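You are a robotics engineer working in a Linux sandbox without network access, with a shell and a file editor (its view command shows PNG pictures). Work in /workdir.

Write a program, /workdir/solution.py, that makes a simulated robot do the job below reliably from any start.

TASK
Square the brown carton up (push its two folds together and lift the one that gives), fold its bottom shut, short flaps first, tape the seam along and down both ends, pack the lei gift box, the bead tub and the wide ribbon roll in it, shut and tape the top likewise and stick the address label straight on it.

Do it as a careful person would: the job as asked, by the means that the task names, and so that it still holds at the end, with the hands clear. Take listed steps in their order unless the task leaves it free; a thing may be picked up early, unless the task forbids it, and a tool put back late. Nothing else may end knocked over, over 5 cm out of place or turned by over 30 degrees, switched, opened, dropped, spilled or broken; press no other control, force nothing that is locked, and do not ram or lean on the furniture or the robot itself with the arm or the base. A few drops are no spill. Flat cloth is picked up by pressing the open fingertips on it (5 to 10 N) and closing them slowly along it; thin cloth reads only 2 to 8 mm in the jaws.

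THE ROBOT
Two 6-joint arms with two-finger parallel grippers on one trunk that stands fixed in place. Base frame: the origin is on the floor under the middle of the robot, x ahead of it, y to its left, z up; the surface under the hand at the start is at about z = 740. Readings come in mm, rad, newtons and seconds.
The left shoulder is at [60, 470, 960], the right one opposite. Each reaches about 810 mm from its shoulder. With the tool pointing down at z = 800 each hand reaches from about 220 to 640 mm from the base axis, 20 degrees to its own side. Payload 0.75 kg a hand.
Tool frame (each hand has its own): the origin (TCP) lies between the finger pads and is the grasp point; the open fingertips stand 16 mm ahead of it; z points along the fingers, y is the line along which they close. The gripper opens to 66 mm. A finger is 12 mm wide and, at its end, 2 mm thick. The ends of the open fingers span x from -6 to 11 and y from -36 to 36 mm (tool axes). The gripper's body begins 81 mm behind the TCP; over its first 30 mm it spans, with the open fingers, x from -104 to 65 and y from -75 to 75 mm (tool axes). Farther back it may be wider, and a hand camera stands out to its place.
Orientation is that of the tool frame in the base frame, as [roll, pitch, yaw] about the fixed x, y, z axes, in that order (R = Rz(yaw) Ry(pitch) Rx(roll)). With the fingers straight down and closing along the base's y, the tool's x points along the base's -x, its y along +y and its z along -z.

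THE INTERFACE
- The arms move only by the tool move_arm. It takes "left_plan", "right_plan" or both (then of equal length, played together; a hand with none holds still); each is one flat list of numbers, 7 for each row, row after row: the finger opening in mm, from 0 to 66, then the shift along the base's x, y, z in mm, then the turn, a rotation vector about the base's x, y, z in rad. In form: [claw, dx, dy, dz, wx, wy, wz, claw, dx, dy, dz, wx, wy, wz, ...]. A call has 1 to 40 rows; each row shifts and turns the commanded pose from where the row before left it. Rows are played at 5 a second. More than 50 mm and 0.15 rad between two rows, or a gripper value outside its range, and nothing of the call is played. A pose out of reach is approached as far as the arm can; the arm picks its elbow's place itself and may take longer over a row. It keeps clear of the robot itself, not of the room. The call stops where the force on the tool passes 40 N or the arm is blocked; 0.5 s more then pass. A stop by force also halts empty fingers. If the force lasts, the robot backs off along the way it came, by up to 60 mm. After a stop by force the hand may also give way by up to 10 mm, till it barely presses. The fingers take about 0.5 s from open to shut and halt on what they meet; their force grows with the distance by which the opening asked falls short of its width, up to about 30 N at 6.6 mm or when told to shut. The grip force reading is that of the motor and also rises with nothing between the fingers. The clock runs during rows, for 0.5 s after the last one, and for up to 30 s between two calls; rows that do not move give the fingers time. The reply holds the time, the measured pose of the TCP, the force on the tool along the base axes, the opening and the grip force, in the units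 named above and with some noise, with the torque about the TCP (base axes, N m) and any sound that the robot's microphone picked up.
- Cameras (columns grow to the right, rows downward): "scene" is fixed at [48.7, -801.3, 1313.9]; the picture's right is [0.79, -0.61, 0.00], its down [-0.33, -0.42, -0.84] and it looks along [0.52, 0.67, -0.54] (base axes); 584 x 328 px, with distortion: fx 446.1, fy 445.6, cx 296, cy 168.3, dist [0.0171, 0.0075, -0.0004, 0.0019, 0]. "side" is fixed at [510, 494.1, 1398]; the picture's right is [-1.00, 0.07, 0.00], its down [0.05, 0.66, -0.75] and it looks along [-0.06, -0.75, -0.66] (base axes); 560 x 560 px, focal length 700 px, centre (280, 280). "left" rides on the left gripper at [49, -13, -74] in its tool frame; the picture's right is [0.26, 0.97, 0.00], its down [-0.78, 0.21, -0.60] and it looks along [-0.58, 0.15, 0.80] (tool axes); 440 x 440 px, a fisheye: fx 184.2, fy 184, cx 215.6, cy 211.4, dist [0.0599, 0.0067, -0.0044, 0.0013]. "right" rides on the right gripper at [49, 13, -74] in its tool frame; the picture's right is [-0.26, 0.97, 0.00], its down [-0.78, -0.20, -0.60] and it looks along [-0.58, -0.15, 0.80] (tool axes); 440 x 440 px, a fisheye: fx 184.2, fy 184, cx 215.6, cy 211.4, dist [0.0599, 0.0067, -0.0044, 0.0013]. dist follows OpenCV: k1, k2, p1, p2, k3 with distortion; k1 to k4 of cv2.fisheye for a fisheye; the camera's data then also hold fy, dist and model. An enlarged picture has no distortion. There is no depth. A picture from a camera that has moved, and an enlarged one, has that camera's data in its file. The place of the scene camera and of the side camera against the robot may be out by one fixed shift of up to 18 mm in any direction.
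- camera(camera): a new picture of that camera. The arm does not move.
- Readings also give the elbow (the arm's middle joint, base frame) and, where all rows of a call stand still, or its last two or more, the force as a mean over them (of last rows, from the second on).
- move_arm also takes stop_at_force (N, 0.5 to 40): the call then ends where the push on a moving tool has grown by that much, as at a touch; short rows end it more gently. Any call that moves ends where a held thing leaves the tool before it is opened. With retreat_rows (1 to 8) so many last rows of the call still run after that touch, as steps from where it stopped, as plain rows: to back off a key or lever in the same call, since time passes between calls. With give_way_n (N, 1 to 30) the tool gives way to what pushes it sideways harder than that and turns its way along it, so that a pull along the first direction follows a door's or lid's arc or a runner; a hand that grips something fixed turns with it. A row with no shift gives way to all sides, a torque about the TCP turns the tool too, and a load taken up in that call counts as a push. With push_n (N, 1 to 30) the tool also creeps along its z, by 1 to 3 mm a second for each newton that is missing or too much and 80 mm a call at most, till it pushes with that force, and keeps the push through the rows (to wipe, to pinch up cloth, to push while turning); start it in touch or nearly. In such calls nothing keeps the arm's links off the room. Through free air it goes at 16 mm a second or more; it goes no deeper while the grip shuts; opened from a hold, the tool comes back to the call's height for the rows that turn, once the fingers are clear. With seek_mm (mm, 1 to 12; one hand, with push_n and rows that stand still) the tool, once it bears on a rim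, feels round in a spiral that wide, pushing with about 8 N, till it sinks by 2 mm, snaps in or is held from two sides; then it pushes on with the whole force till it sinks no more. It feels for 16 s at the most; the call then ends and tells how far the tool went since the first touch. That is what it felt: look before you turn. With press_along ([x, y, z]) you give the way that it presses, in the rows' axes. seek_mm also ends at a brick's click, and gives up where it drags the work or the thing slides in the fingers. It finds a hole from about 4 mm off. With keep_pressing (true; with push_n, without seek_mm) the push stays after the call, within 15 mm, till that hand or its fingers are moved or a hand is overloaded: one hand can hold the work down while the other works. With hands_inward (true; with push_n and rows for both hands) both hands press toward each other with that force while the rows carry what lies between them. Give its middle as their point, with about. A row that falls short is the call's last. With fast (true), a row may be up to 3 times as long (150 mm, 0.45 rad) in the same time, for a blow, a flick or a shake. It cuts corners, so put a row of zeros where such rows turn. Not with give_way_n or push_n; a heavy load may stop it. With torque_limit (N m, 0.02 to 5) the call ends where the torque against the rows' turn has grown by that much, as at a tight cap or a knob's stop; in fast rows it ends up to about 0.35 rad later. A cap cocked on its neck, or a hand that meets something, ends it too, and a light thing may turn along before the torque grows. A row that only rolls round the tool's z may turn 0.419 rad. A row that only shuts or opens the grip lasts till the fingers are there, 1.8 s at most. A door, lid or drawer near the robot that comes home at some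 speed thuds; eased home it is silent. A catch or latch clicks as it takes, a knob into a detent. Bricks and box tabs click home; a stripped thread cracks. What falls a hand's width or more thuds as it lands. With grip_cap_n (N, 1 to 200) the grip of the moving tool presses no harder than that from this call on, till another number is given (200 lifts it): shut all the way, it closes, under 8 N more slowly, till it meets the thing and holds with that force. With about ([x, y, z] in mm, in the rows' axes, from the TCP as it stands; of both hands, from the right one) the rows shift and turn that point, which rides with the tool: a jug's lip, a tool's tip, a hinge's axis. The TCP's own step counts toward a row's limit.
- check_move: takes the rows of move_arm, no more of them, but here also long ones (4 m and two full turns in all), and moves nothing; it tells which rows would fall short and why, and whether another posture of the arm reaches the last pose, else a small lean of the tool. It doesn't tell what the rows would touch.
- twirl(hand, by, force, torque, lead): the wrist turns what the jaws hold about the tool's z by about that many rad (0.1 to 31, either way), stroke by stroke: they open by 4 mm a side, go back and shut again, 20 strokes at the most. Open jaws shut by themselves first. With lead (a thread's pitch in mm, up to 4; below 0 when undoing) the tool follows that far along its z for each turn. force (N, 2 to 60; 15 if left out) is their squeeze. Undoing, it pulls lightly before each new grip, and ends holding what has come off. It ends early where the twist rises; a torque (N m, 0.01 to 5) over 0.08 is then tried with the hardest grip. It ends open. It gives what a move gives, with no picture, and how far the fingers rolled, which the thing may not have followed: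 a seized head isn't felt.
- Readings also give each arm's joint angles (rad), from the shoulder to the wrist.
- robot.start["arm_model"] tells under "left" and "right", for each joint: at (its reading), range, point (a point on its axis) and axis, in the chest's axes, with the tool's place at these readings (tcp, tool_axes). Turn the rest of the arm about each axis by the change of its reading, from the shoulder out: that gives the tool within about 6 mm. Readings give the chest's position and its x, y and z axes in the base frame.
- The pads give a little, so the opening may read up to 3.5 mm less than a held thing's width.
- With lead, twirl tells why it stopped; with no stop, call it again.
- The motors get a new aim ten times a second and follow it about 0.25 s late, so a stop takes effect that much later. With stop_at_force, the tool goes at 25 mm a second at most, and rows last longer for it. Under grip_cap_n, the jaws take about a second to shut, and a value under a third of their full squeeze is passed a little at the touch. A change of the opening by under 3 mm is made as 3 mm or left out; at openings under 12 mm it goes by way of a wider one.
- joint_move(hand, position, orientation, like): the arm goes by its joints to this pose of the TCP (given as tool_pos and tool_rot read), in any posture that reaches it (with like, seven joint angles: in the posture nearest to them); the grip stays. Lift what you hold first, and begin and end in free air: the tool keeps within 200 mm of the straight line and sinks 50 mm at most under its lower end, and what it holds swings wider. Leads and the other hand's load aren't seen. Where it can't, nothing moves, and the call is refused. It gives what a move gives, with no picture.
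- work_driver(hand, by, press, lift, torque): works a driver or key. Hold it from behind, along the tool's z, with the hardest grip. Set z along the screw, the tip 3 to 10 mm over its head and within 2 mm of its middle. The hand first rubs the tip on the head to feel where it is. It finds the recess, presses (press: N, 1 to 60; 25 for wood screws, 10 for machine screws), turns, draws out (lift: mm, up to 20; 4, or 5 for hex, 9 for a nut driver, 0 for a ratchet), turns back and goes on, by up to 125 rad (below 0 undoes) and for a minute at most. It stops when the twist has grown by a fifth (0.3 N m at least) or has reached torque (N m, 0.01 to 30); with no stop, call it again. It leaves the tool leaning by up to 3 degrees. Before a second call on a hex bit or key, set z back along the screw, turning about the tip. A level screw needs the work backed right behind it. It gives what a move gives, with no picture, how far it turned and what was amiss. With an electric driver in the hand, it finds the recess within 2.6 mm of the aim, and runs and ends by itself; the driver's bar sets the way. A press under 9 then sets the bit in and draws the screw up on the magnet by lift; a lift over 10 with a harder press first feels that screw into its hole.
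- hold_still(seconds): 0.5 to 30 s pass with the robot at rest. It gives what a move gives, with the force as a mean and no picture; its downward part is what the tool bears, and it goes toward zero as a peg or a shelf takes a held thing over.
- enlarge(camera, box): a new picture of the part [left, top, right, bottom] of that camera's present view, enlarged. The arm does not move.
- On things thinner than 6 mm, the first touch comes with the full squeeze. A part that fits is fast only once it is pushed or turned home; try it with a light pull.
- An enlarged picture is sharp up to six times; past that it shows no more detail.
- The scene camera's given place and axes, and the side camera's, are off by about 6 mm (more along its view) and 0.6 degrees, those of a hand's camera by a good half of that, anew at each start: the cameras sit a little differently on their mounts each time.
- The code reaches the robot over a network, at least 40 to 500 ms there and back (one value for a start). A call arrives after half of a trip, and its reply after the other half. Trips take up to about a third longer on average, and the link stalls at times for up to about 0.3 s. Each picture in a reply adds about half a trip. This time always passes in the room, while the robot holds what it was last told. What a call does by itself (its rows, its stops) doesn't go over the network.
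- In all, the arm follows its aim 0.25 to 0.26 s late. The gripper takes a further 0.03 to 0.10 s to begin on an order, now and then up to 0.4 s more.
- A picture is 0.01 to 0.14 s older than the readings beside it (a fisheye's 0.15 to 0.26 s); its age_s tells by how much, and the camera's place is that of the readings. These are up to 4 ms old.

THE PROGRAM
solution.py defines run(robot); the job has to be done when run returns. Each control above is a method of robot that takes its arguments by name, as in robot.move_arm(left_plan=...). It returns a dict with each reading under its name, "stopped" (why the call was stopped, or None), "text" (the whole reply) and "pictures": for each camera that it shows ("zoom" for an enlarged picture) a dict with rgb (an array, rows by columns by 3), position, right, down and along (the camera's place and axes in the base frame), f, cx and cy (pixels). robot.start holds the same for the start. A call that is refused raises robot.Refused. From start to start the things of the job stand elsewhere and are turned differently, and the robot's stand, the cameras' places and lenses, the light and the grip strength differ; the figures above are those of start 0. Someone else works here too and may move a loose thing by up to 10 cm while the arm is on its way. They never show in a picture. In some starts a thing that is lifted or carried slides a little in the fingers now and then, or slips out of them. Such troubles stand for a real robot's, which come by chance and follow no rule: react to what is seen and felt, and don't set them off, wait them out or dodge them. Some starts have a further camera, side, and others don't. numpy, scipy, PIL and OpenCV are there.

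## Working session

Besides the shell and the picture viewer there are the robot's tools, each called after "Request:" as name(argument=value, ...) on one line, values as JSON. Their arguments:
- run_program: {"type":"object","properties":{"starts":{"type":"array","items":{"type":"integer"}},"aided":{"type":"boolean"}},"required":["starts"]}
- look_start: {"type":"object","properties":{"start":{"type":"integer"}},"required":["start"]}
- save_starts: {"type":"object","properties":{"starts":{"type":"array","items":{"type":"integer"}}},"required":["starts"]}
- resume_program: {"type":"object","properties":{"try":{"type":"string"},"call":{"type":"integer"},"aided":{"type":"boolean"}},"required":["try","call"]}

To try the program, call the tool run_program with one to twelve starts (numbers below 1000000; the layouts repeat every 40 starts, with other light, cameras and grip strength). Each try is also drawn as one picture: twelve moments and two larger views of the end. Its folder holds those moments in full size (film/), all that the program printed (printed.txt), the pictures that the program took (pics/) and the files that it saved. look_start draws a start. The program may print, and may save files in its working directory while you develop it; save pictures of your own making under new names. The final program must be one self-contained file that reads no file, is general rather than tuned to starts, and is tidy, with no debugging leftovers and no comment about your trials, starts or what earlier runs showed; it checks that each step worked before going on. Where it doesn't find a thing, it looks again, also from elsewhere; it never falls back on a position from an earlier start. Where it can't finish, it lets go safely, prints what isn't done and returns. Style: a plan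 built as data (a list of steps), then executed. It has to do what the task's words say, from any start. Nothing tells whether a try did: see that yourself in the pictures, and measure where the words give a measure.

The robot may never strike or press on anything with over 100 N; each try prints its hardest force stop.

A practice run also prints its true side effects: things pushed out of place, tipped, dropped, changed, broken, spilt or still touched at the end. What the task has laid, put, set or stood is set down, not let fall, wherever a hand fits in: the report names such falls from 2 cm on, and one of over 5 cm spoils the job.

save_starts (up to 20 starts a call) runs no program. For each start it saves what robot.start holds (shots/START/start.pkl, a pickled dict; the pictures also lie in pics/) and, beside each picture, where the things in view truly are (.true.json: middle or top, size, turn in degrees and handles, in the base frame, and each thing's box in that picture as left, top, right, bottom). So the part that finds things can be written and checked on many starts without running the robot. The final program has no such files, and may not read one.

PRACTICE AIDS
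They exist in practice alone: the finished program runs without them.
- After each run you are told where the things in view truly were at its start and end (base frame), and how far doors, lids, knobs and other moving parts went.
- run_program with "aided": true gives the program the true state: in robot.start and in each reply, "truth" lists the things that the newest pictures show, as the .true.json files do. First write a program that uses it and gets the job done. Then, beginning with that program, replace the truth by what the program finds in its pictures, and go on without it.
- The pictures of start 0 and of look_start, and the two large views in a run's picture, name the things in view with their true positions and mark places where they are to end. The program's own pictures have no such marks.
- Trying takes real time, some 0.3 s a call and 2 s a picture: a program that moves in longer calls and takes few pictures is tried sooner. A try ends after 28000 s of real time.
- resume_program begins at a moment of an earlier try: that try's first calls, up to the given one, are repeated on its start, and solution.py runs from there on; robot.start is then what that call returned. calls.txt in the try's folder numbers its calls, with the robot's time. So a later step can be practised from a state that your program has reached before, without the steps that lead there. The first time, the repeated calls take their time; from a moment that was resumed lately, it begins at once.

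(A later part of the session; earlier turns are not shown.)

```bash
cd /workdir; sed -n 1,450p src/f_job.py
```

```text
from e_eyes import *
from functools import partial

# ---------------------------------------------------------------- the job

TIP = vec(2, 0, 16)                       # the middle of the fingers' ends, in the tool frame
NAIL = vec(7, 0, 16)                      # their corner on the camera's side
GRIPPING = 40                             # fingertips that lean farther than this slide on card
GAPING, PIN_MOMENT = 20, 1150             # how far it stays open once prised; what holds it down then (N mm)
OVERBENT = 154                            # a flap keeps about three fifths of the angle it was bent to
WORK_SPOTS = grid(range(340, 441, 10), range(-320, -139, 10), range(-74, -40, 3))   # x, y, yaw for taping
WORK_SPOT, WORK_LEEWAY = (390, -190, -53), (80, 80, 16)
TURNING_SPOTS = grid(range(340, 501, 20), range(-350, -99, 25), range(-110, -49, 10))
SHORT_FLAP = {"left": 3, "right": 1}
# Where the goods go in the carton: all in its middle, where the short flaps pass them when they are creased.
PACKED = {"gift box": Frame((0, 0, -29.5), rot_z(90)), "ribbon roll": Frame((0, 31, 9.5), rot_z(90)),
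          "bead tub": Frame((0, -29, 12.5), rot_z(90))}


# The roller's strokes: along the carton, up it, the handle's slant, and the push in these two directions.
# It goes round the corners unpressed, since the soft arm would slip off them.
WALL_RUN, TOP_RUN, FREE = END + ROLLER_RADIUS, TOP + ROLLER_RADIUS, (0, 0)
TAPE_START = [
    [(WALL_RUN + 14, TOP - 40, -58, FREE)],
    [(WALL_RUN, TOP - 40, -58, FREE), (WALL_RUN, TOP - 40, -58, (-6, 0))],
    [(WALL_RUN, TOP - 23, -58, (-6, 1))],
    [(WALL_RUN, TOP - 8, -58, (-6, 0))],
    [(WALL_RUN + 2, TOP - 4, -58, FREE), (WALL_RUN + 1, TOP_RUN + 8, -50, (0, 1))],
    [(END - 22, TOP_RUN + 8, -30, (-1, 0))],
    [(END - 22, TOP_RUN, -20, (-1, -8))],
    [(60, TOP_RUN, -5, (-3, -9))],
    [(30, TOP_RUN, 0, (-3, -9))]]
TAPE_TOP = [
    [(-30, TOP_RUN, 5, (-4, -9))],
    [(-70, TOP_RUN, 10, (-4, -9))],
    [(-END + 10, TOP_RUN, 12, (-4, -8))],
    [(-END + 6, TOP_RUN + 6, 20, (-2, 1)), (-WALL_RUN - 8, TOP_RUN + 3, 64, (-2, 1))],
    [(-WALL_RUN - 8, TOP - 14, 70, (0, -1))]]
TAPE_END = [
    [(-WALL_RUN, TOP - 14, 70, (6, 0))],
    [(-WALL_RUN, TOP - 48, 66, (6, -3))],
    [(-WALL_RUN - 4, TOP - 48, 65, FREE), (-WALL_RUN - 75, TOP - 20, 32, FREE)]]
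# Where the left hand may hold meanwhile: its opening, and its places across the carton.
TAPE_RUN = [(66, 0, TAPE_START), (0, (52, 58), TAPE_TOP), (0, (0, 15, 30), TAPE_END)]

LABELLED = Frame((0, 33, TOP))   # where the label goes: lengthwise on the far half of the top
LABEL_FREE = 100                 # how much of it stands out of the fingers


def touching(at, R, way, grip=0):
    """The tool pose whose foremost fingertip edge along a way lies on the surface through a point."""
    reach = np.abs(way @ R) @ vec(5, 2 + grip / 2, 0)
    return placed(TIP, at - np.multiply.outer(reach, way), R)


def moved(aim, shift, grip=None):
    """The same aim at another place, with no push."""
    return Aim(aim.pose.shifted(shift), aim.grip if grip is None else grip, carton=aim.carton, flip=aim.flip)


def backed(aim, distance):
    return moved(aim, aim.pose.way(0, 0, -distance))


def each(paths, pick):
    return {hand: pick(path) for hand, path in paths.items()}


def corner(carton):
    """A lying carton's near left corner on the table, with x along its near edge and z up."""
    return carton.wall(0) @ Frame((-WALLS[0][0] / 2, -CARD / 2, WALLS[0][1] / 2 + FLAP), rot_x(-90))


def standing(carton, x, y, yaw, turn=0):
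    """A carton set down elsewhere, turned about its length."""
    return carton.set_down(Frame((x, y, 0), rot_z(yaw - carton.pose.yaw) @ carton.pose.R @ rot_x(turn)))


def quarter(carton):
    """The carton's next turn: first its near end, the bottom, goes up; once that is shut, it goes back and on down."""
    return 90 if carton.upper == SHUT else -90


def folded(carton, flaps, angle):
    return replace(carton, upper=tuple(angle if i in flaps else old for i, old in enumerate(carton.upper)))


def pinching(carton, i, x, tilt, roll, reach=32):
    """The aim that has the open fingers round a flap."""
    return Aim(carton.flap(i) @ placed(TIP, points(x, 0, reach), lean(180, tilt, roll)), 40, carton=carton)


def on_flap(carton, i, stages, grip, place, heading, last_heading, tilt, last_tilt, roll):
    """Aims on a flap's outer face, or with forces below zero on its inner one.

    Each stage gives the flap's angle, the distance from its crease, the force and the gap.
    """
    aims, side = [], np.sign(sum(stage[2] for stage in stages))
    for angle, reach, force, gap in stages:
        flap, part = carton.flap(i, angle), np.clip(abs(angle) / 60 - 0.5, 0, 1)
        R = lean(bearing(side * carton.wall(i).R[:, 1]) + heading + part * (last_heading - heading),
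                 tilt + part * (last_tilt - tilt), roll)
        at = flap(0, -side * (CARD / 2 + gap), reach) + carton.pose.way(place, 0, 0)
        aims.append(Aim(touching(at, R, side * flap.R[:, 1], grip), grip, force * flap.R[:, 1], folded(carton, [i], angle)))
    return aims


class Job:
    def __init__(self, robot):
        self.arms = Arms(robot)
        self.room = Room(self.arms)
        self.eyes = Eyes(self.arms, self.room)
        self.put_back = None   # sets down again what a hand has picked up

    @property
    def carton(self):
        return self.room.carton

    def on_table(self, at):
        """How far places lie inside the table's edge."""
        return self.eyes.poses["table"].inverse()(at)[..., 0]

    def keep_free(self, carton, gap=12, overhang=35):
        edges = np.concatenate([outlines(block)[2] for block in carton.blocks()])
        free = distances(np.c_[edges, np.full(len(edges), gap)], self.room.blocks(without=("table", "carton")))
        self.room.allow(min(free.min(), self.on_table(edges).min() + overhang), "carton")

    def approach(self, **aims):
        """Bring the hands up to the carton, and make sure that it is still there."""
        self.room.travel(**aims)
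        self.arms.settle(*aims)
        seen, quality = self.eyes.see_carton(self.eyes.snap(*aims), self.carton)
        ends = [carton.wall(0)((-110, 110), 0, 0) for carton in (seen, self.carton)]
        if quality < 0.6 or length(ends[0] - ends[1]).max() > 22:
            raise Trouble("the carton is not where it was")

    def check_flaps(self, flaps, low, high=120):
        self.eyes.find_carton()
        if not all(low < self.carton.upper[i] < high for i in flaps):
            raise Trouble("a flap has not stayed folded")

    def let_go(self, **aims):
        """Ease the hands' pushes where they are, so that they drag nothing, and draw them back."""
        eased = {hand: Aim(arm.pose.shifted(-4 * unit(arm.aim.push - 0.1 * UP)), arm.aim.grip)
                 for hand, arm in self.arms.arm.items()}
        self.arms.move(**{hand: [eased[hand]] * 3 + [aim] for hand, aim in aims.items()}, speed=80)

    def park(self, *hands):
        self.room.travel(**{hand: PARKED[hand] for hand in hands})

    def recover(self):
        """Take the hands off whatever they touch, and set down what they still hold."""
        self.arms.rest(0.5)
        for hand, arm in reversed(self.arms.arm.items()):
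            if arm.width < arm.holds - 8:
                arm.empty()
                self.put_back = None
            here = Aim(arm.pose, 0 if arm.holds else max(arm.aim.grip, 30 * (arm.width > 1.2)))
            with suppress(Trouble):
                self.arms.move(**{hand: [here, here, moved(here, 30 * UP - here.pose.way(0, 0, 55))]}, speed=60)
        put_back, self.put_back = self.put_back, None
        if put_back:
            put_back()

    def survey(self):
        self.eyes.survey()
        self.gun_home = self.eyes.poses["gun"]

    # ------------------------------------------------------------ moving the carton over the table

    def stages_to(self, goal):
        stages = [replace(self.carton, pose=self.carton.pose.toward(goal.pose, part)) for part in (0, 0.5, 1)]
        self.keep_free(stages[1], 0, 99)
        return stages

    def drag_plan(self, goal):
        def path(along, across, heading, tilt, roll):
            aims = [Aim(corner(carton) @ touching(points(along, across, 8), lean(heading, tilt, roll), -UP), 50, -9 * UP,
                        carton) for carton in stages]
            return [moved(aims[0], 50 * UP)] + aims + [moved(aims[-1], 50 * UP)]

        stages = self.stages_to(goal)
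        paths, options = {}, grid((28, 60), (35, 80, 130), range(-15, 76, 15), (0, 12, 24, 36), 0)
        if abs(goal.pose.yaw - self.carton.pose.yaw) > 0.01:
            paths["left"] = self.room.choose("left", path, options, options.T @ (1, -1, 0, 3, 0) / 300, [], flips=[1])
        options = grid(205 if paths else 180, 126, range(90, 181, 15), (0, 10, 20), 0)
        paths["right"] = self.room.choose("right", path, options, options.T @ (0, 0, -1, 3, 0) / 300,
                                          paths.get("left", []), flips=[1])
        return paths

    def drag(self, goal):
        """Press the flat carton and draw it over the table; it takes both hands to turn it."""
        def drawing(path):
            pull = 3.5 * unit(path[-2].pose.p - path[1].pose.p + 1e-6)
            return [replace(aim, push=aim.push + pull) for aim in path[1:-1]]

        paths = self.drag_plan(goal)
        self.approach(**each(paths, lambda path: path[0]))
        self.arms.move(**each(paths, lambda path: [moved(path[1], 4 * UP), path[1]]), speed=40)
        self.arms.move(**each(paths, drawing), speed=50, turn=15, wait=2)
        self.let_go(**each(paths, lambda path: path[-1]))
        self.room.carton = goal

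    def slide_plan(self, goal):
        def path(reach, *hold):
            first, *_, last = aims = [pinching(carton, i, *hold, reach) for carton in stages]
            return [backed(first, 65)] + aims + [backed(last, 65)]

        stages = self.stages_to(goal)
        if goal.pose.R[2, 2] < 0.5:
            i, options = 1, grid((44, 50, 56), (-40, -20, 0), range(40, 61, 5), (0, 180))
        elif goal.upper[0] > 25:
            i, options = 2, grid((48, 56), (-85, -92), range(-75, -44, 10), (0, 180))
        else:
            i, options = 0, grid(32, 0, range(0, 26, 5), (0, 180))
        return self.room.choose("right", path, options, options[0] / 20, [])

    def slide(self, goal):
        """Pinch a flap of the squared carton and draw it over the table."""
        over, *way, away = self.slide_plan(goal)
        self.park("left")
        self.approach(right=over)
        self.arms.move(right=way[0], speed=70)
        self.arms.squeeze("right", 15)
        self.arms.move(right=[moved(aim, 3 * UP, 0) for aim in way], speed=60, turn=25)
        self.arms.settle("right", within=3)
        self.arms.move(right=[moved(way[-1], 0, 0)] + way[-1:] * 3 + [away])
        self.room.carton = goal

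    def bring(self, spots, then, best=None, leeway=(300, 300, 80)):
        """Draw the carton to a spot where then(carton) finds room: near the best one, or else near where it is."""
        def plan(x, y, yaw, moving):
            carton = standing(self.carton, x, y, yaw)
            if moving:
                self.keep_free(carton, *(0, 90) if flat else (12, 35))
            then(carton)
            if moving:
                (self.drag_plan if flat else self.slide_plan)(carton)

        for attempt in range(5):
            here, flat = vec(*self.carton.pose.p[:2], self.carton.pose.yaw), self.carton.angle < 9
            choices = np.c_[[*here, 0], np.r_[spots, np.ones_like(spots[:1])]]
            cost = choices[3] * (length((choices[:3].T - (best or here)) / leeway) + (0.6 if flat else 2) + attempt)
            *spot, moving = self.room.best_spot(plan, choices, cost, 150 if flat else 45)
            if not moving:
                return
            (self.drag if flat else self.slide)(standing(self.carton, *spot))
            self.eyes.find_carton()
        raise Trouble("the carton does not slide")

    def ready(self, *plans):
        """Look at the standing carton, see to it that it is where some plans work, and give the first of them."""
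        self.eyes.find_carton()
        self.bring(WORK_SPOTS, lambda carton: [plan(carton) for plan in plans[::-1]], WORK_SPOT, WORK_LEEWAY)
        return plans[0](self.carton)

    # ------------------------------------------------------------ squaring the carton

    def pin_plan(self, carton):
        """How the left hand pins the lowest flap, which stands out a little from the one on it,
        and how the right holds the flat carton till then."""
        def pin(along, slant, across, up, forward=0, down=0):
            pose = placed(NAIL, points(along, across, up), aimed(points(slant, 0.48, -1), (0, 1, 0)))
            return Aim(frame @ pose, 0, frame.way(0, forward, -down), carton)

        def on_top(heading, tilt):
            return [Aim(frame @ touching(vec(200, 160, 11), lean(heading, tilt), -UP), 60, -10 * UP, carton)]

        room, frame, options = self.room, corner(carton), grid((95, 80, 65), (0.25, 0.4, 0.55, 0.68))
        room.allow(self.on_table(frame(80, -13, 0)) - 14, "left hand")
        left = room.choose("left", lambda *o: [pin(*o, 5, 4), pin(*o, -13, 4)], options, options[1] - options[0] / 50,
                           [], flips=[1])
        along, slant = room.chosen
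        hold, = room.choose("right", on_top, grid((150, 180), (0, 15)), 0, left, flips=[1])
        return partial(pin, along, slant), PIN_MOMENT / along, hold

    def inside_plan(self, carton):
        """How the left hand reaches into the carton, once it gapes, to hold its lower wall down."""
        def path(along, *way):
            aims = [Aim(corner(carton) @ touching(points(along, across, up), lean(*way), -UP), 0, carton=carton)
                    for across, up in ((-28, 200), (-26, 90), (-10, 12), (12, 7), (12, 3), (15, 3))]
            return aims + [replace(aims[4], carton=carton.opened(angle)) for angle in range(30, 131, 20)]

        options = grid((110, 95, 80, 65), range(50, 91, 10), (44, 48, 52), range(-30, 91, 20))
        *way_in, on = self.room.choose("left", path, options, -options[0] / 30, [], flips=[1])[:5]
        return way_in + [replace(on, push=-PIN_MOMENT / self.room.chosen[0] * UP)]

    def lift_plan(self, carton):
        """How the right hand's lower finger gets under the wall that rises."""
        def lift(heading, tilt, roll, angle, reach, up=0, push=(-2, 0, 0)):
            at = vec(217, 22, 4 + up) + rot_y(-angle) @ (reach, 0, -3)
            return Aim(frame @ placed(points(0, -np.sign(roll) * 25, TIP[2]), at, lean(heading, tilt, roll)), 50, frame.way(push))

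        frame, options = corner(carton), grid(range(160, 221, 10), (53, 56), (90, -90))
        self.room.choose("right", lambda *o: [lift(*o, *stage) for stage in ((0, 180), (45, 140), (90, 133), (130, 133))],
                         options, abs(options.T - (180, 56, 90)) @ (0.015, 0.1, 0.002), [], ("carton",), [1])
        return partial(lift, *self.room.chosen)

    def squaring_plan(self, carton):
        self.keep_free(carton.opened(130), 0, 99)
        inside = self.on_table(corner(carton)((356, 389), 22, 0))
        self.room.allow(max(inside.min(), -inside.max()) - 12, "right hand")
        for plan in (self.pin_plan, self.lift_plan):
            plan(carton)
        self.inside_plan(carton.opened(GAPING))

    def prise(self):
        """Pin the carton's lower layer, and lift its right fold till the creases give."""
        arms, carton = self.arms, self.carton
        (pin, force, hold), lift = self.pin_plan(carton), self.lift_plan(carton)
        nail = lambda: corner(carton).inverse()(arms["left"].pose(NAIL))
        self.approach(left=pin(-13, 55), right=moved(hold, 55 * UP))
        arms.move(left=pin(-13, 12), right=moved(hold, 9 * UP), speed=80)
        arms.move(left=pin(-13, 0, down=3), right=hold, speed=20)
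        table, rise = nail()[2], 5
        level = arms["right"].pose.p[2] - hold.pose.p[2] - 2
        for _ in range(5):
            arms.move(left=pin(-13, table + rise), speed=20)
            arms.settle("left", within=1)
            arms.move(left=pin(5, table + rise, 1.5), speed=15)
            arms.move(left=pin(nail()[1], table, 1.5, 4), speed=15)
            _, across, up = nail()
            note("pin", table, level, rise, across, up - table)
            if 1.2 < up - table < 5 and across < 9:
                break
            rise += 2 if up - table <= 1.2 else -2
            arms.move(left=pin(across - 5, up + 4), speed=20)
        else:
            raise Trouble("the fingertips find no hold on the carton's lower layer")
        arms.move(left=Aim(push=corner(carton).way(0, 1, -force)), right=moved(hold, 60 * UP))
        level -= 4 * (self.on_table(corner(carton)(356, 22, 0)) < 0)
        self.room.travel(right=lift(0, 172, 50, 0 * UP))
        arms.move(right=lift(0, 172, level + 9, 0 * UP), speed=60)
        arms.move(right=[lift(0, reach, level, (-1.5, 0, -1.5)) for reach in (170, 139)], speed=15)
        arms.move(right=[lift(angle, 138, level) for angle in range(5, 66, 5)], speed=30, wait=30)
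        note("see")
        arms.move(right=[lift(angle, 140, level, 0 * UP) for angle in range(60, 9, -10)], speed=60)
        self.let_go(left=pin(-30, 50), right=lift(10, 185, 25, 0 * UP))
        self.room.carton = carton.opened(GAPING)

    def overbend(self):
        """Hold the lower wall down from inside, and push the folds so far past square that they spring back to it."""
        arms, carton = self.arms, self.carton
        left, lift, first = self.inside_plan(carton), self.lift_plan(carton), max(carton.angle - 9, 2)
        self.approach(left=left[1], right=lift(first, 185, 15, 0 * UP))
        arms.move(left=left[2:4], right=lift(first, 175, 0, 0 * UP), speed=50)
        arms.move(left=left[-1], speed=20)
        arms.move(right=[lift(angle, 133) for angle in np.linspace(first, 130, 16)], speed=55)
        note("see")
        arms.rest(12)
        arms.move(right=[lift(angle, 133, 0, 0 * UP) for angle in range(120, 49, -10)] + [lift(50, 185, 0, 0 * UP)],
                  speed=70)
        self.let_go(left=left[1])
        note("see")
        arms.move(left=left[0])
        self.room.carton = carton.opened(85)

    def square(self):
        self.eyes.find_carton()
        if self.carton.angle < 9:
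            places = range(380, 521, 5), range(-360, -119, 10)
            self.bring(grid(*places, self.carton.pose.yaw), lambda carton: self.room.allow(
                710 - length(corner(carton)(28, 35, 0) - SHOULDER["left"]), "left arm"))
            self.bring(grid(*places, range(-118, -81, 4)), self.squaring_plan)
            self.prise()
            self.eyes.find_carton()
        if 9 <= self.carton.angle < 70:
            self.overbend()
            self.eyes.find_carton()
        if self.carton.angle < 70:
            raise Trouble("the carton has not opened")

    # ------------------------------------------------------------ turning the carton

    def carry_plan(self, start, x, y, yaw, rough=False):
        grip, goal, stages = 56, vec(x, y, start.pose.yaw + wrap(yaw - start.pose.yaw), quarter(start)), [start]
        for stage in np.linspace((*start.pose.p[:2], start.pose.yaw, 0), goal, 3 if rough else 9):
            carton = standing(replace(start, angle=90), *stage)
            stages.append(replace(carton, pose=carton.pose.shifted(22 * UP)))
        stages.append(carton)
        for carton in stages[:1:-1]:
            self.keep_free(carton, *(12, 35) if carton is stages[-1] else (5, 99))

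        def path(hand, across, along, roll, tip):
            def on(carton, off=0, force=0):
                inward = carton.pose.way(1 if hand == "left" else -1, 0, 0)
                at = carton.wall(SHORT_FLAP[hand])(0, -CARD / 2, 0) + carton.pose.way(0, across, along) - off * inward
                R = aimed(inward, carton.pose.R[:, 2]) @ rot_z(roll) @ rot_y(tip)
                return Aim(touching(at, R, inward), grip, force * inward, carton)
            return [on(start, 28)] + [on(carton, 0, 9) for carton in stages] + [on(stages[-1], 28)]

        options = grid((-40, -20, 0, 20, 40), range(-20, 21, 10), range(0, 360, 30), (-9, 0, 9))
        across, along, roll, tip = options
        spread = np.abs([np.sin(np.radians(roll)), np.cos(np.radians(roll))]) * grip / 2
        fits = (abs(across) + spread[0] < 64) & (abs(along) + spread[1] <= 29)
        if abs(start.angle - 90) > 9:
            fits &= spread[0] < 1
        paths, cost = {}, abs(across) / 400 + abs(along) / 100 + abs(tip) / 120
        for hand in HANDS:
            paths[hand] = self.room.choose(hand, partial(path, hand), options[:, fits], cost[fits], [])
            fits &= (across == self.room.chosen[0]) & (along == self.room.chosen[1])
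        return paths

    def carry(self, spots, cost, then):
        """Clamp the carton's ends, give it a quarter turn, and set it down where then(carton) finds room."""
        def plan(*spot):
            then(standing(replace(self.carton, angle=90), *spot, quarter(self.carton)))
            self.carry_plan(self.carton, *spot, rough=True)

        paths = self.carry_plan(self.carton, *self.room.best_spot(plan, spots, cost))
        self.approach(**each(paths, lambda path: path[0]))
        self.arms.move(**each(paths, lambda path: [moved(path[1], 0), path[1]]), speed=30, wait=1)
        self.arms.move(**each(paths, lambda path: path[2:-2]), speed=80, turn=30)
        note("see")
        self.arms.move(**each(paths, lambda path: [path[-2], moved(path[-2], 0), path[-1]]), speed=35)
        carton = paths["left"][-1].carton
        self.room.carton = carton.renamed() if carton.pose.R[2, 2] < -0.5 else carton

    def turning_plan(self, carton):
        self.carry_plan(carton, *carton.pose.p[:2], carton.pose.yaw, rough=True)

    def stand_on_end(self):
        self.eyes.find_carton()
        if self.carton.pose.R[2, 2] < 0.5:
            self.bring(TURNING_SPOTS, self.turning_plan)
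            self.carry(WORK_SPOTS, length((WORK_SPOTS.T - WORK_SPOT) / WORK_LEEWAY), self.short_flaps_plan)
            self.eyes.find_carton()

    def turn_over(self):
        for _ in range(2):
            self.eyes.find_carton()
            cost = length((TURNING_SPOTS.T - (*self.carton.pose.p[:2], self.carton.pose.yaw)) / (250, 250, 80))
            if self.carton.pose.R[2, 2] < 0.5:
                self.carry(TURNING_SPOTS, cost, lambda carton: None)
            elif self.carton.upper == SHUT:
                self.carry(TURNING_SPOTS, cost, self.turning_plan)
        self.eyes.find_carton()

    # ------------------------------------------------------------ folding the flaps

    def short_flaps_plan(self, carton):
        """How the hands push the short flaps in together, their level pads keeping the limp tube square,
        and how each then straddles an end wall and pinches its flap so far down that it springs back to level."""
        def straddling(i, tilt, roll):
            R, aims = lean(bearing(carton.wall(i).R[:, 1]), tilt, roll), []
            for angle, grip, force in ((23, 66, 0), (55, 66, 0), (80, 66, 3), (105, 66, 5), (128, 56, 5), (OVERBENT, 25, 3)):
                at = carton.flap(i, angle)(0, -CARD / 2, 43)
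                aims.append(Aim(placed(points(TIP[0], np.sign(roll) * grip / 2, TIP[2]), at, R), grip, -force * UP,
                                folded(carton, [i], angle + 6)))
            return aims
```

```bash
cd /workdir; sed -n 451,900p src/f_job.py
```

```text
        stages = [(0, 52, 0, 18), (0, 52, 0, 0)] + [(a, 52, min(4, a / 8), 0) for a in np.linspace(14, 82, 6)]
        options, choose = grid(0, 0, 0, (92, 86, 80, 74), (80, 72, 64), (0, 180)), self.room.choose
        return [{hand: choose(hand, partial(on_flap, carton, i, stages, 56), options, abs(options[3] - 86) / 60, [])
                 for hand, i in SHORT_FLAP.items()},
                {hand: choose(hand, partial(straddling, i), grid((24, 27, 30), (-90, 90)), 0, [])
                 for hand, i in SHORT_FLAP.items()}]

    def fold_short_flaps(self):
        for step, (speed, rows, rest) in enumerate([(45, 15, 48), (35, 30, 92)]):
            paths = self.ready(self.short_flaps_plan)[step]
            if min(self.carton.upper[1::2]) > rest - 12:
                continue
            self.approach(**each(paths, lambda path: path[0]))
            self.arms.move(**each(paths, lambda path: path[1:]), speed=speed, wait=rows)
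            note("see")
            self.arms.move(**each(paths, lambda path: [moved(aim, 0) for aim in path[-2::-1]]), speed=60)
            self.room.carton = folded(self.carton, (1, 3), rest)
        self.check_flaps((1, 3), 80)

    def bend(self, hand, i, angles, aims):
        """Take a flap through its angles; the soft arm is led only a little ahead of where its tip has got to."""
        crease, way, reached, boost = self.carton.flap(i, 0).inverse(), np.sign(angles[-1] - angles[0]), angles[0], 1
        for _ in range(12):
            ahead = np.abs(angles - reached - 26 * way).argmin()
            self.arms.move(**{hand: replace(aims[ahead], push=boost * aims[ahead].push)}, speed=50, wait=1)
            _, y, z = crease(self.arms[hand].pose(TIP))
            before, reached = reached, bearing(vec(z, y)) + 5 * way
            note("bend", reached, np.hypot(y, z))
            if way * (angles[-1] - reached) < 10:
                return
            boost = min(boost + 0.3, 2.2) if way * (reached - before) < 6 else 1
        raise Trouble("a flap does not give")

    def opening_plan(self, carton):
        def path(*option):
            aim = pinching(carton, 0, *option)
            return [moved(aim, 70 * UP), aim]

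        over, pinch = self.room.choose("right", path, grid(-10, (15, 20, 25), (0, 180)), 0, [])
        angles = np.linspace(0, -88, 12)
        stages = [(0, 100, 0, 14), (0, 60, 0, 14)] + [(a, 60, -6, 0) for a in angles]
        options = grid((-50, -35, -20), range(-90, -14, 15), range(-90, -14, 15), (20, 30, 40, 50), (20, 30, GRIPPING),
                       range(0, 360, 30))
        return over, pinch, angles, self.room.choose("left", partial(on_flap, carton, 2, stages, 0), options,
                                                     abs(options[1] - options[2]) / 200 - options[0] / 200, [pinch])

    def open_far_flap(self):
        """Bend the far flap out, so that a hand fits into the carton."""
        room, arms, (over, pinch, angles, left) = self.room, self.arms, self.ready(self.opening_plan)
        self.approach(left=left[0], right=over)
        arms.move(left=left[1], right=pinch, speed=70)
        arms.squeeze("right", 15)
        arms.move(left=moved(left[2], 0), right=replace(pinch, grip=0, push=self.carton.pose.way(0, -2, -5)), speed=45)
        self.bend("left", 2, angles, left[2:])
        arms.move(left=left[-1], wait=25)
        note("see")
        arms.move(left=moved(left[-1], 0), right=moved(pinch, 0, 0))
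        self.let_go(left=moved(left[-1], self.carton.pose.way(-10, -25, 95)))
        arms.move(right=[pinch, pinch, pinch, over])
        room.carton = folded(self.carton, [2], -52)
        self.check_flaps([2], -90, -38)

    def raising_plan(self, carton):
        def path(*option):
            aims = [pinching(folded(carton, [2], angle), 2, *option) for angle in np.linspace(carton.upper[2], 30, 6)]
            first, last = (moved(aim, aim.carton.flap(2).way(20, 0, 64)) for aim in (aims[0], aims[-2]))
            return [first] + aims + [last]

        return self.room.choose("left", path, grid((30, 50), range(20, 51, 5), (0, 180)), 0, [])

    def raise_far_flap(self):
        """Pinch the far flap to turn it up again; a push from beneath would tip the carton."""
        aims = self.ready(self.raising_plan)
        self.park("right")
        self.approach(left=aims[0])
        self.arms.move(left=aims[1], speed=70)
        self.arms.squeeze("left")
        note("see")
        self.arms.move(left=[replace(aim, grip=0, push=-3 * UP) for aim in aims[1:-1]], speed=50, turn=25, wait=10)
        note("see")
        self.arms.move(left=[moved(aims[-3], 0, 0)] + [aims[-3]] * 4 + [aims[-1]], speed=80)
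        self.room.carton = aims[-1].carton
        self.check_flaps([2], -15)

    def long_flaps_plan(self, carton):
        choose, options = self.room.choose, grid(-45, 0, 0, range(30, 80, 10), 0, 0)
        backing = choose("right", partial(on_flap, carton, 0, [(0, -6, 0, 18), (0, -6, 1, 0)], 60), options, options[3] / 50, [])
        angles = np.linspace(carton.upper[2], 90, 12)
        far = [(angles[0], 50, 0, 18)] + [(a, 50 + max(0, 6 - abs(a - 40) / 7), 5.5, 0) for a in angles] + [(90, 50, 18, 0)]
        options = grid(-45, range(0, 76, 15), (45, 60, 75), range(30, 61, 10), (30, 35, GRIPPING), range(0, 360, 20))
        left = choose("left", partial(on_flap, carton, 2, far, 0), options, (options[1] + options[4]) / 300, backing[1:])
        near = [(0, 20, 0, 12), (0, 66, 0, 12), (0, 66, 1, 0)] + [(a, 66 - a / 5, 3.5, 0) for a in range(15, 91, 15)]
        options = grid((-40, -20, 0, 20), 0, 0, range(20, 80, 10), range(0, 70, 10), 0)
        return backing, angles, left, choose("right", partial(on_flap, left[-1].carton, 0, near, 60), options,
                                             options[0] / 200, left[-1:], flips=[backing[0].flip])

    def fold_long_flaps(self):
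        """The right hand backs the carton while the left shuts the far flap, then the left holds it down."""
        arms, (backing, angles, left, right) = self.arms, self.ready(self.long_flaps_plan, self.taping_plan)
        self.approach(left=left[0], right=backing[0])
        arms.move(left=moved(left[1], 0), right=backing[1], speed=45)
        self.bend("left", 2, angles, left[1:])
        arms.move(left=left[-2:], right=moved(backing[1], 0), speed=45)
        note("see")
        arms.move(right=backing[0], speed=45)
        arms.move(right=right, left=[replace(left[-1], push=left[-1].push - aim.push * (1, 1, 0)) for aim in right],
                  speed=45)
        arms.rest(5)
        note("see")
        self.let_go(left=moved(left[-1], self.carton.pose.way(-20, 5, 80)),
                    right=moved(right[-1], self.carton.pose.way(0, -15, 75)))
        self.room.carton = folded(self.carton, (0, 2), 52)
        self.check_flaps((0, 2), 38)

    # ------------------------------------------------------------ packing

    def holding(self, item, at, heading, tilt, offset, roll, carton=None):
        """Aims over and round an item that stands at a place, with its length along a heading."""
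        grasp = placed(vec(2, 0, 6), points(offset, 0, item.size[2] / 2 - 12), lean(0, tilt, roll))
        aim = Aim(Frame(at, rot_z(heading)) @ grasp, 66, carton=carton)
        return [moved(aim, 60 * UP), aim]

    def transfer_plan(self, hand, name, item, goal, tilts, offsets, carton=None):
        """The heading, tilt, offset and roll with which a hand can take an item and set it at a goal."""
        def path(heading, *hold):
            return (self.holding(item, item.pose.p, heading, *hold, carton)
                    + self.holding(item, goal.p, goal.yaw, *hold, carton))

        options = grid(item.pose.yaw + np.arange(0, 360, 15 if item.round else 180), tilts, offsets, (0, 180))
        self.room.choose(hand, path, options, abs(options[1]) / 200 + abs(options[2]) / 100, [], (name,), [1])
        return self.room.chosen

    def transfer(self, hand, name, goal, plan, height):
        """Take an item and let it down from a height to a goal."""
        room, arms, arm, (heading, *hold) = self.room, self.arms, self.arms[hand], plan

        def set_down(pose, height):
            place = self.holding(item, pose.p, pose.yaw, *hold)[1]
            room.travel(**{hand: moved(place, height * UP, 0)})
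            arms.settle(hand)
            arms.move(**{hand: moved(place, 12 * UP, 0)}, speed=80)
            arms.settle(hand)
            arms.move(**{hand: moved(place, 0, 0)}, speed=30)
            note("see")
            if arm.width < arm.holds - 8 or length(arm.pose.p - place.pose.p) > 12:
                raise Trouble(f"the {name} has not come to its place")
            arm.empty()
            self.put_back = None
            self.eyes.put(name, pose)
            arms.move(**{hand: [place] * 4 + [moved(place, height * UP)]})

        item = room.things[name][0]
        room.travel(**{hand: self.holding(item, item.pose.p, heading, *hold)[0]})
        item = replace(item, pose=self.eyes.confirm(name, hand))
        heading += 0 if item.round else wrap(item.pose.yaw - heading, 180)
        over, grasp = self.holding(item, item.pose.p, heading, *hold)
        arms.move(**{hand: moved(grasp, 30 * UP)}, speed=80)
        arms.settle(hand)
        arms.move(**{hand: grasp}, speed=50)
        if abs(arms.squeeze(hand, 8) - item.size[1]) > 6:
            arms.move(**{hand: [grasp] * 4 + [over]})
            raise Trouble(f"the {name} is not in the fingers")
        in_hand, reach = grasp.pose.inverse() @ item.pose, (item.size[0] - item.size[1]) / 2
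        arm.cargo, arm.holds = np.array([(*in_hand(x, 0, 0), 28) for x in (-reach, 0, reach)]), item.size[1]
        self.put_back = partial(set_down, Frame(item.pose.p, rot_z(heading)), 60)
        del room.things[name]
        arms.move(**{hand: moved(over, 0, 0)}, speed=80)
        set_down(goal, height)

    def packing_plan(self, name, item, carton):
        return self.transfer_plan("right", name, item, carton.pose @ PACKED[name], range(-24, 17, 4),
                                  0 if item.round else (0, 10, 20), carton)

    def passing_plan(self, name, carton):
        """Where the right hand cannot take an item: the spot where the left sets it down for it, and how."""
        room, item = self.room, self.room.things[name][0]
        with room.trying():
            self.packing_plan(name, item, carton)
            return None
        x, y, yaw = grid(range(280, 461, 20), range(-120, 101, 20), -60 if item.round else range(-180, -29, 15))
        spots = Frame(points(x, y, TABLE_Z + item.size[2] / 2), rot_z(yaw))
        reach = (item.size[0] - item.size[1]) / 2
        balls = np.stack([np.c_[spots(along, 0, 0), np.full(len(x), 30)] for along in (-reach, 0, reach)])
        free = np.minimum(distances(balls, room.blocks(carton, (name, "table"))), self.on_table(balls[..., :3]) - 30).min(0)
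        far = np.max([length(spots.p - shoulder) for shoulder in SHOULDER.values()], 0)
        merit = np.minimum(free, 60) - far - abs(yaw + 90) / 3
        for i in [i for i in np.argsort(-merit) if free[i] > 14 and far[i] < 660][:30:2]:
            with room.trying():
                spot = Frame(spots.p[i], spots.R[i])
                self.packing_plan(name, replace(item, pose=spot), carton)
                return spot, self.transfer_plan("left", name, item, spot, range(0, 31, 10), 0, carton)
        raise Trouble(f"there is no free place to pass the {name} on")

    def pack(self, name):
        if name not in self.room.things:
            self.eyes.seek(name, HANDS[int(self.eyes.poses[name].p[1] < 0)])
        if passing := self.ready(partial(self.passing_plan, name)):
            self.park("right")
            self.transfer("left", name, *passing, 60)
        plan = self.packing_plan(name, self.room.things[name][0], self.carton)
        self.park("left")
        self.transfer("right", name, self.carton.pose @ PACKED[name], plan, 172 - PACKED[name].p[2])
        self.eyes.locate(self.eyes.snap("right"), name, self.eyes.poses[name])
        del self.room.things[name]

    # ------------------------------------------------------------ taping

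    def grip_gun(self, roll, force, *later):
        """Shut the right hand on the gun's handle; gives the tool's pose in the gun's axes."""
        def path(guns, turn):
            grasps = [Aim(gun @ Frame(GUN_GRIP, lean(turn, 0, roll)), 60) for gun in guns]
            return [moved(grasps[0], 65 * UP)] + grasps

        def plan(gun):
            turns = grid(range(-16, 17))
            return self.room.choose("right", partial(path, (gun, *later)), turns, abs(turns[0]) / 5, None, ("gun",), [1])

        if "gun" not in self.room.things:
            self.eyes.seek("gun", "right")
        self.room.travel(right=plan(self.eyes.poses["gun"])[0])
        grasp = plan(self.eyes.confirm("gun", "right"))[1]
        self.arms.move(right=moved(grasp, 40 * UP), speed=60)
        self.arms.settle("right")
        self.arms.move(right=grasp, speed=60)
        if abs(self.arms.squeeze("right", force) - HANDLE_WIDTH) > 6:
            raise Trouble("the gun's handle is not in the fingers")
        return self.eyes.poses["gun"].inverse() @ grasp.pose

    def release_gun(self, gun):
        here = Aim(self.arms["right"].aim.pose, 60)
        self.eyes.put("gun", gun)
        self.arms.move(right=[here] * 4 + [moved(here, 70 * UP)])

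    def shift_gun(self, goal):
        """Slide the gun over the table."""
        self.park("left")
        for _ in range(3):
            start = self.eyes.poses["gun"]
            if length(start.p - goal.p) < 12 and abs(wrap(start.yaw - goal.yaw)) < 10:
                return
            hold = self.grip_gun(0, 200, goal)
            self.arms.move(right=[Aim((gun @ hold).shifted(3 * UP), 0) for gun in (self.eyes.poses["gun"], goal)], speed=60)
            self.arms.settle("right", within=3)
            self.release_gun(goal)
            self.eyes.confirm("gun", "right")
        raise Trouble("the gun does not slide")

    def clear_gun(self):
        """Slide the gun to the right as far as there is room, so that a hand fits beside the carton."""
        home = self.gun_home
        for y in range(-680, int(home.p[1]) - 25, 20):
            goal = Frame((max(home.p[0], 420), y, home.p[2]))
            balls = np.c_[goal(GUN_BALLS[:, :3]), GUN_BALLS[:, 3]]
            if distances(balls, self.room.blocks(without=("gun", "table"))).min() > 30:
                return self.shift_gun(goal)

    def restore_gun(self):
        """Slide the gun back to its place, or as near to that as the carton lets it."""
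        for aside in range(0, 36, 5):
            goal = self.gun_home.shifted((0, -aside, 0))
            if distances(np.c_[goal(GUN_BALLS[:, :3]), GUN_BALLS[:, 3]], self.carton.blocks()).min() > 5:
                break
        self.shift_gun(goal)

    def take_gun(self):
        """Lift the gun with a light grip, so that it swivels nose down till its handle rests on the hand."""
        self.grip_gun(180, 12)
        grasp = moved(self.arms["right"].aim, 0, 0)
        self.put_back = partial(self.lay_gun_down, self.eyes.poses["gun"], grasp)
        del self.room.things["gun"]
        self.hold_gun(GUN_HELD)
        self.arms.move(right=moved(grasp, 190 * UP), speed=70, wait=2)
        self.arms.squeeze("right")
        self.hold_gun(self.eyes.gun_in_hand(GUN_HELD))

    def hold_gun(self, in_hand):
        right, self.gun_in_hand = self.arms["right"], in_hand
        right.contact, right.load, right.load_at = in_hand(ROLLER), GUN_WEIGHT, in_hand(GUN_ROLL)
        right.cargo, right.holds = np.column_stack([in_hand(GUN_BALLS[:, :3]), GUN_BALLS[:, 3]]), HANDLE_WIDTH

    def lay_gun_down(self, gun, grasp):
        """Let the gun down nose first, so that it swivels back to level in the fingers."""
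        self.room.travel(right=moved(grasp, 190 * UP))
        self.arms.move(right=moved(grasp, 30 * UP), speed=70)
        self.arms["right"].empty()
        self.put_back = None
        self.arms.move(right=grasp, speed=30)
        self.release_gun(gun)

    def rolling(self, box, x, z, slant, push=(0, 0)):
        """The aim that has the roller over the seam, with the handle slanting the way that it goes."""
        R = box.R @ rot_y(-slant) @ np.array([[0, 1, 0], [0, 0, -1], [-1, 0, 0]])
        return Aim(placed(ROLLER, box(x, 0, z), R) @ self.gun_in_hand.inverse(), 0,
                   box.way(push[0], -np.hypot(*push) / 6, push[1]))

    def stroke(self, carton, legs):
        return [self.rolling(carton.pose @ Frame(self.lead), *leg) for leg in legs]

    def taping_plan(self, carton):
        self.gun_in_hand, self.lead = GUN_HELD, np.zeros(3)
        aims = self.stroke(carton, [legs[-1] for legs in TAPE_START + TAPE_TOP + TAPE_END])
        self.room.choose("right", lambda _: aims, grid(0), 0, [], ("carton", "gun"), [1])
        for part in TAPE_RUN[:2]:
            self.press_top(carton, *part)
        if carton.lower != SHUT:
            self.turning_plan(replace(carton, upper=SHUT))

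    def roll(self, strokes, hold):
        """Follow strokes of the roller. What it misses along a push tells where the carton is; what it misses
        where it is free to go is made up for by aiming beyond. A stroke that has left the seam is made again."""
        def lifted(x, z, slant, push):
            return (*(x, z) - 6 * unit(push), slant, FREE)

        right = self.arms["right"]
        for stroke in strokes:
            x, z, _, push = end = stroke[-1]
            pressed = np.abs((push[0], 0, push[1])) > 4
            again = [lifted(*end), lifted(*self.rolled[:3], push), self.rolled, end] if pressed.any() else [end]
            for legs in [stroke] + [again] * 3:
                aims = self.stroke(self.carton, legs)
                self.arms.move(right=aims, left=[replace(hold, push=hold.push - aim.push * (0.6, 0.6, 0)) for aim in aims],
                               speed=55, turn=28, wait=1)
                self.hold_gun(self.eyes.gun_in_hand(self.gun_in_hand))
                box = self.carton.pose
                miss = vec(x, 0, z) - box.inverse()(right.pose(right.contact))
                note("roll", stroke[-1], miss, self.lead)
                if length(miss * pressed) > 16:
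                    raise Trouble("the roller is not on the carton")
                lag = box.inverse().way(right.aim.pose(right.contact) - right.pose(right.contact))
                self.lead = self.lead + 0.7 * (lag - self.lead) * ~pressed
                self.room.carton = replace(self.carton, pose=box.shifted(-box.way(miss * pressed * (1, 0, 0.5))))
                if abs(miss[1]) < 7 and length(miss * ~pressed) < 7 + 5 * pressed.any():
                    break
            self.rolled = end

    def press_top(self, carton, grip, places, strokes):
        """Left-hand aims over and on the carton's top, as near its middle as the gun's strokes allow."""
        box, beside = carton.pose, self.stroke(carton, sum(strokes, []))

        def path(x, y, heading, tilt, roll):
            aim = Aim(touching(box(x, y, TOP), lean(box.yaw + heading, tilt, roll), -UP), grip, -18 * UP,
                      replace(carton, upper=SHUT))
            return [moved(aim, 65 * UP if grip else 38 * UP)] + [aim] * len(beside)

        options = grid(range(-85, -24, 10), places, range(-20, 21, 10) if grip else range(-75, 1, 15),
                       range(20, GRIPPING + 1, 10), range(0, 360, 180 if grip else 20))
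        x, y, heading = options[:3]
        cost = abs(heading) * grip / 6600 + (y - x) / 100
        return self.room.choose("left", path, options, cost, [beside[0]] + beside)[:2]

    def tape(self):
        """Run tape up one end, along the seam and down the other, while the left hand holds the carton."""
        self.ready(self.taping_plan)
        self.take_gun()
        self.room.travel(right=self.stroke(self.carton, [(WALL_RUN + 25, TOP - 34, -58)])[0])
        for grip, places, strokes in TAPE_RUN:
            over, on = self.press_top(self.carton, grip, places, strokes)
            self.approach(left=over)
            self.arms.move(left=[replace(on, push=on.push * grip / 200), on], speed=50)
            self.room.carton = on.carton
            self.roll(strokes, on)
            note("see")
            self.let_go(left=over)
        self.park("left")
        self.put_back()
        if not self.eyes.sees_tape():
            raise Trouble("the tape has a gap")

    # ------------------------------------------------------------ labelling

    def label_plan(self, label, turn, roll):
        """How the left hand takes the label by the end that stands out, and how it swings it down about its other end."""
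        def pinch(frame, tilt, grip):
            return Aim(frame @ placed(TIP, vec(LABEL[0] / 2 - LABEL_FREE, 0, 0), lean(turn, tilt, roll)), grip)

        def taking(tilt):
            stages = (-55, 40, 66), (-45, 8, 26), (0, 0, 26), (-110, 50, 0), (-110, 100, 0)
            return [pinch(label @ Frame((x, 0, z)), tilt, grip) for x, z, grip in stages]

        def laying(tilt):
            droop = np.radians(84 - 0.7 * tilt)
            stages = [(LABEL_FREE * (1 - np.cos(part * droop)), LABEL_FREE * np.sin(part * droop) + gap, 0)
                      for part, gap in ((1, 40), (1, 10), (0.85, 0), (0.45, 0), (0, 7))]
            stages += [(0, 7, 10), (-12, 8, 10), (-40, 14, 10), (-70, 60, 10)]
            return [pinch(self.carton.pose @ LABELLED @ Frame(points(x, 0, z)), tilt, grip) for x, z, grip in stages]

        return [self.room.choose("left", path, tilts, abs(tilts[0] - 64) / 12, None, ("label",))
                for path, tilts in ((taking, grid(range(55, 71, 3))), (laying, grid(range(43, 68, 3))))]

    def stick_label(self):
        """Draw the label off its backing, lay it on free end first, and press it on."""
        def dab(x, tilt, roll):
            aim = Aim(self.carton.pose @ LABELLED @ touching(vec(x, 0, 0), lean(180, tilt, roll), -UP), 44, -6 * UP)
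            return [moved(aim, 15 * UP), moved(aim, 0), aim, aim, aim, moved(aim, 15 * UP)]

        arms, room, holds = self.arms, self.room, grid(range(-25, 26, 5), (90, -90))
        self.eyes.find_carton()
        self.park("right")
        hold = room.best_spot(partial(self.label_plan, self.eyes.poses["label"]), holds, abs(holds[0]) / 12)
        room.travel(left=self.label_plan(self.eyes.poses["label"], *hold)[0][0])
        (_, before, pinch, *away), way = self.label_plan(self.eyes.confirm("label", "left"), *hold)
        arms.move(left=before, speed=80)
        arms.settle("left")
        arms.move(left=pinch, speed=40)
        arms.settle("left")
        arms.squeeze("left")
        arms.move(left=away, speed=40)
        note("see")
        room.travel(left=way[0])
        arms.move(left=way[1])
        arms.settle("left")
        arms.move(left=way[2:5], speed=30, wait=1)
        note("see")
        first = room.choose("right", lambda *o: dab(0, *o) + dab(45, *o), grid((10, 20, 30), (0, 180)))
        rest = [aim for x in (20, -22, -46) for aim in dab(x, *room.chosen)]
        room.travel(right=moved(first[0], 20 * UP))
        arms.move(right=first[:-1], speed=50)
        arms.move(left=way[5:6] * 5 + way[6:], speed=30)
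        arms.move(right=first[-1:] + rest + [moved(rest[-1], 60 * UP)], speed=50)
        self.eyes.sees_label(self.carton.pose @ LABELLED)
```

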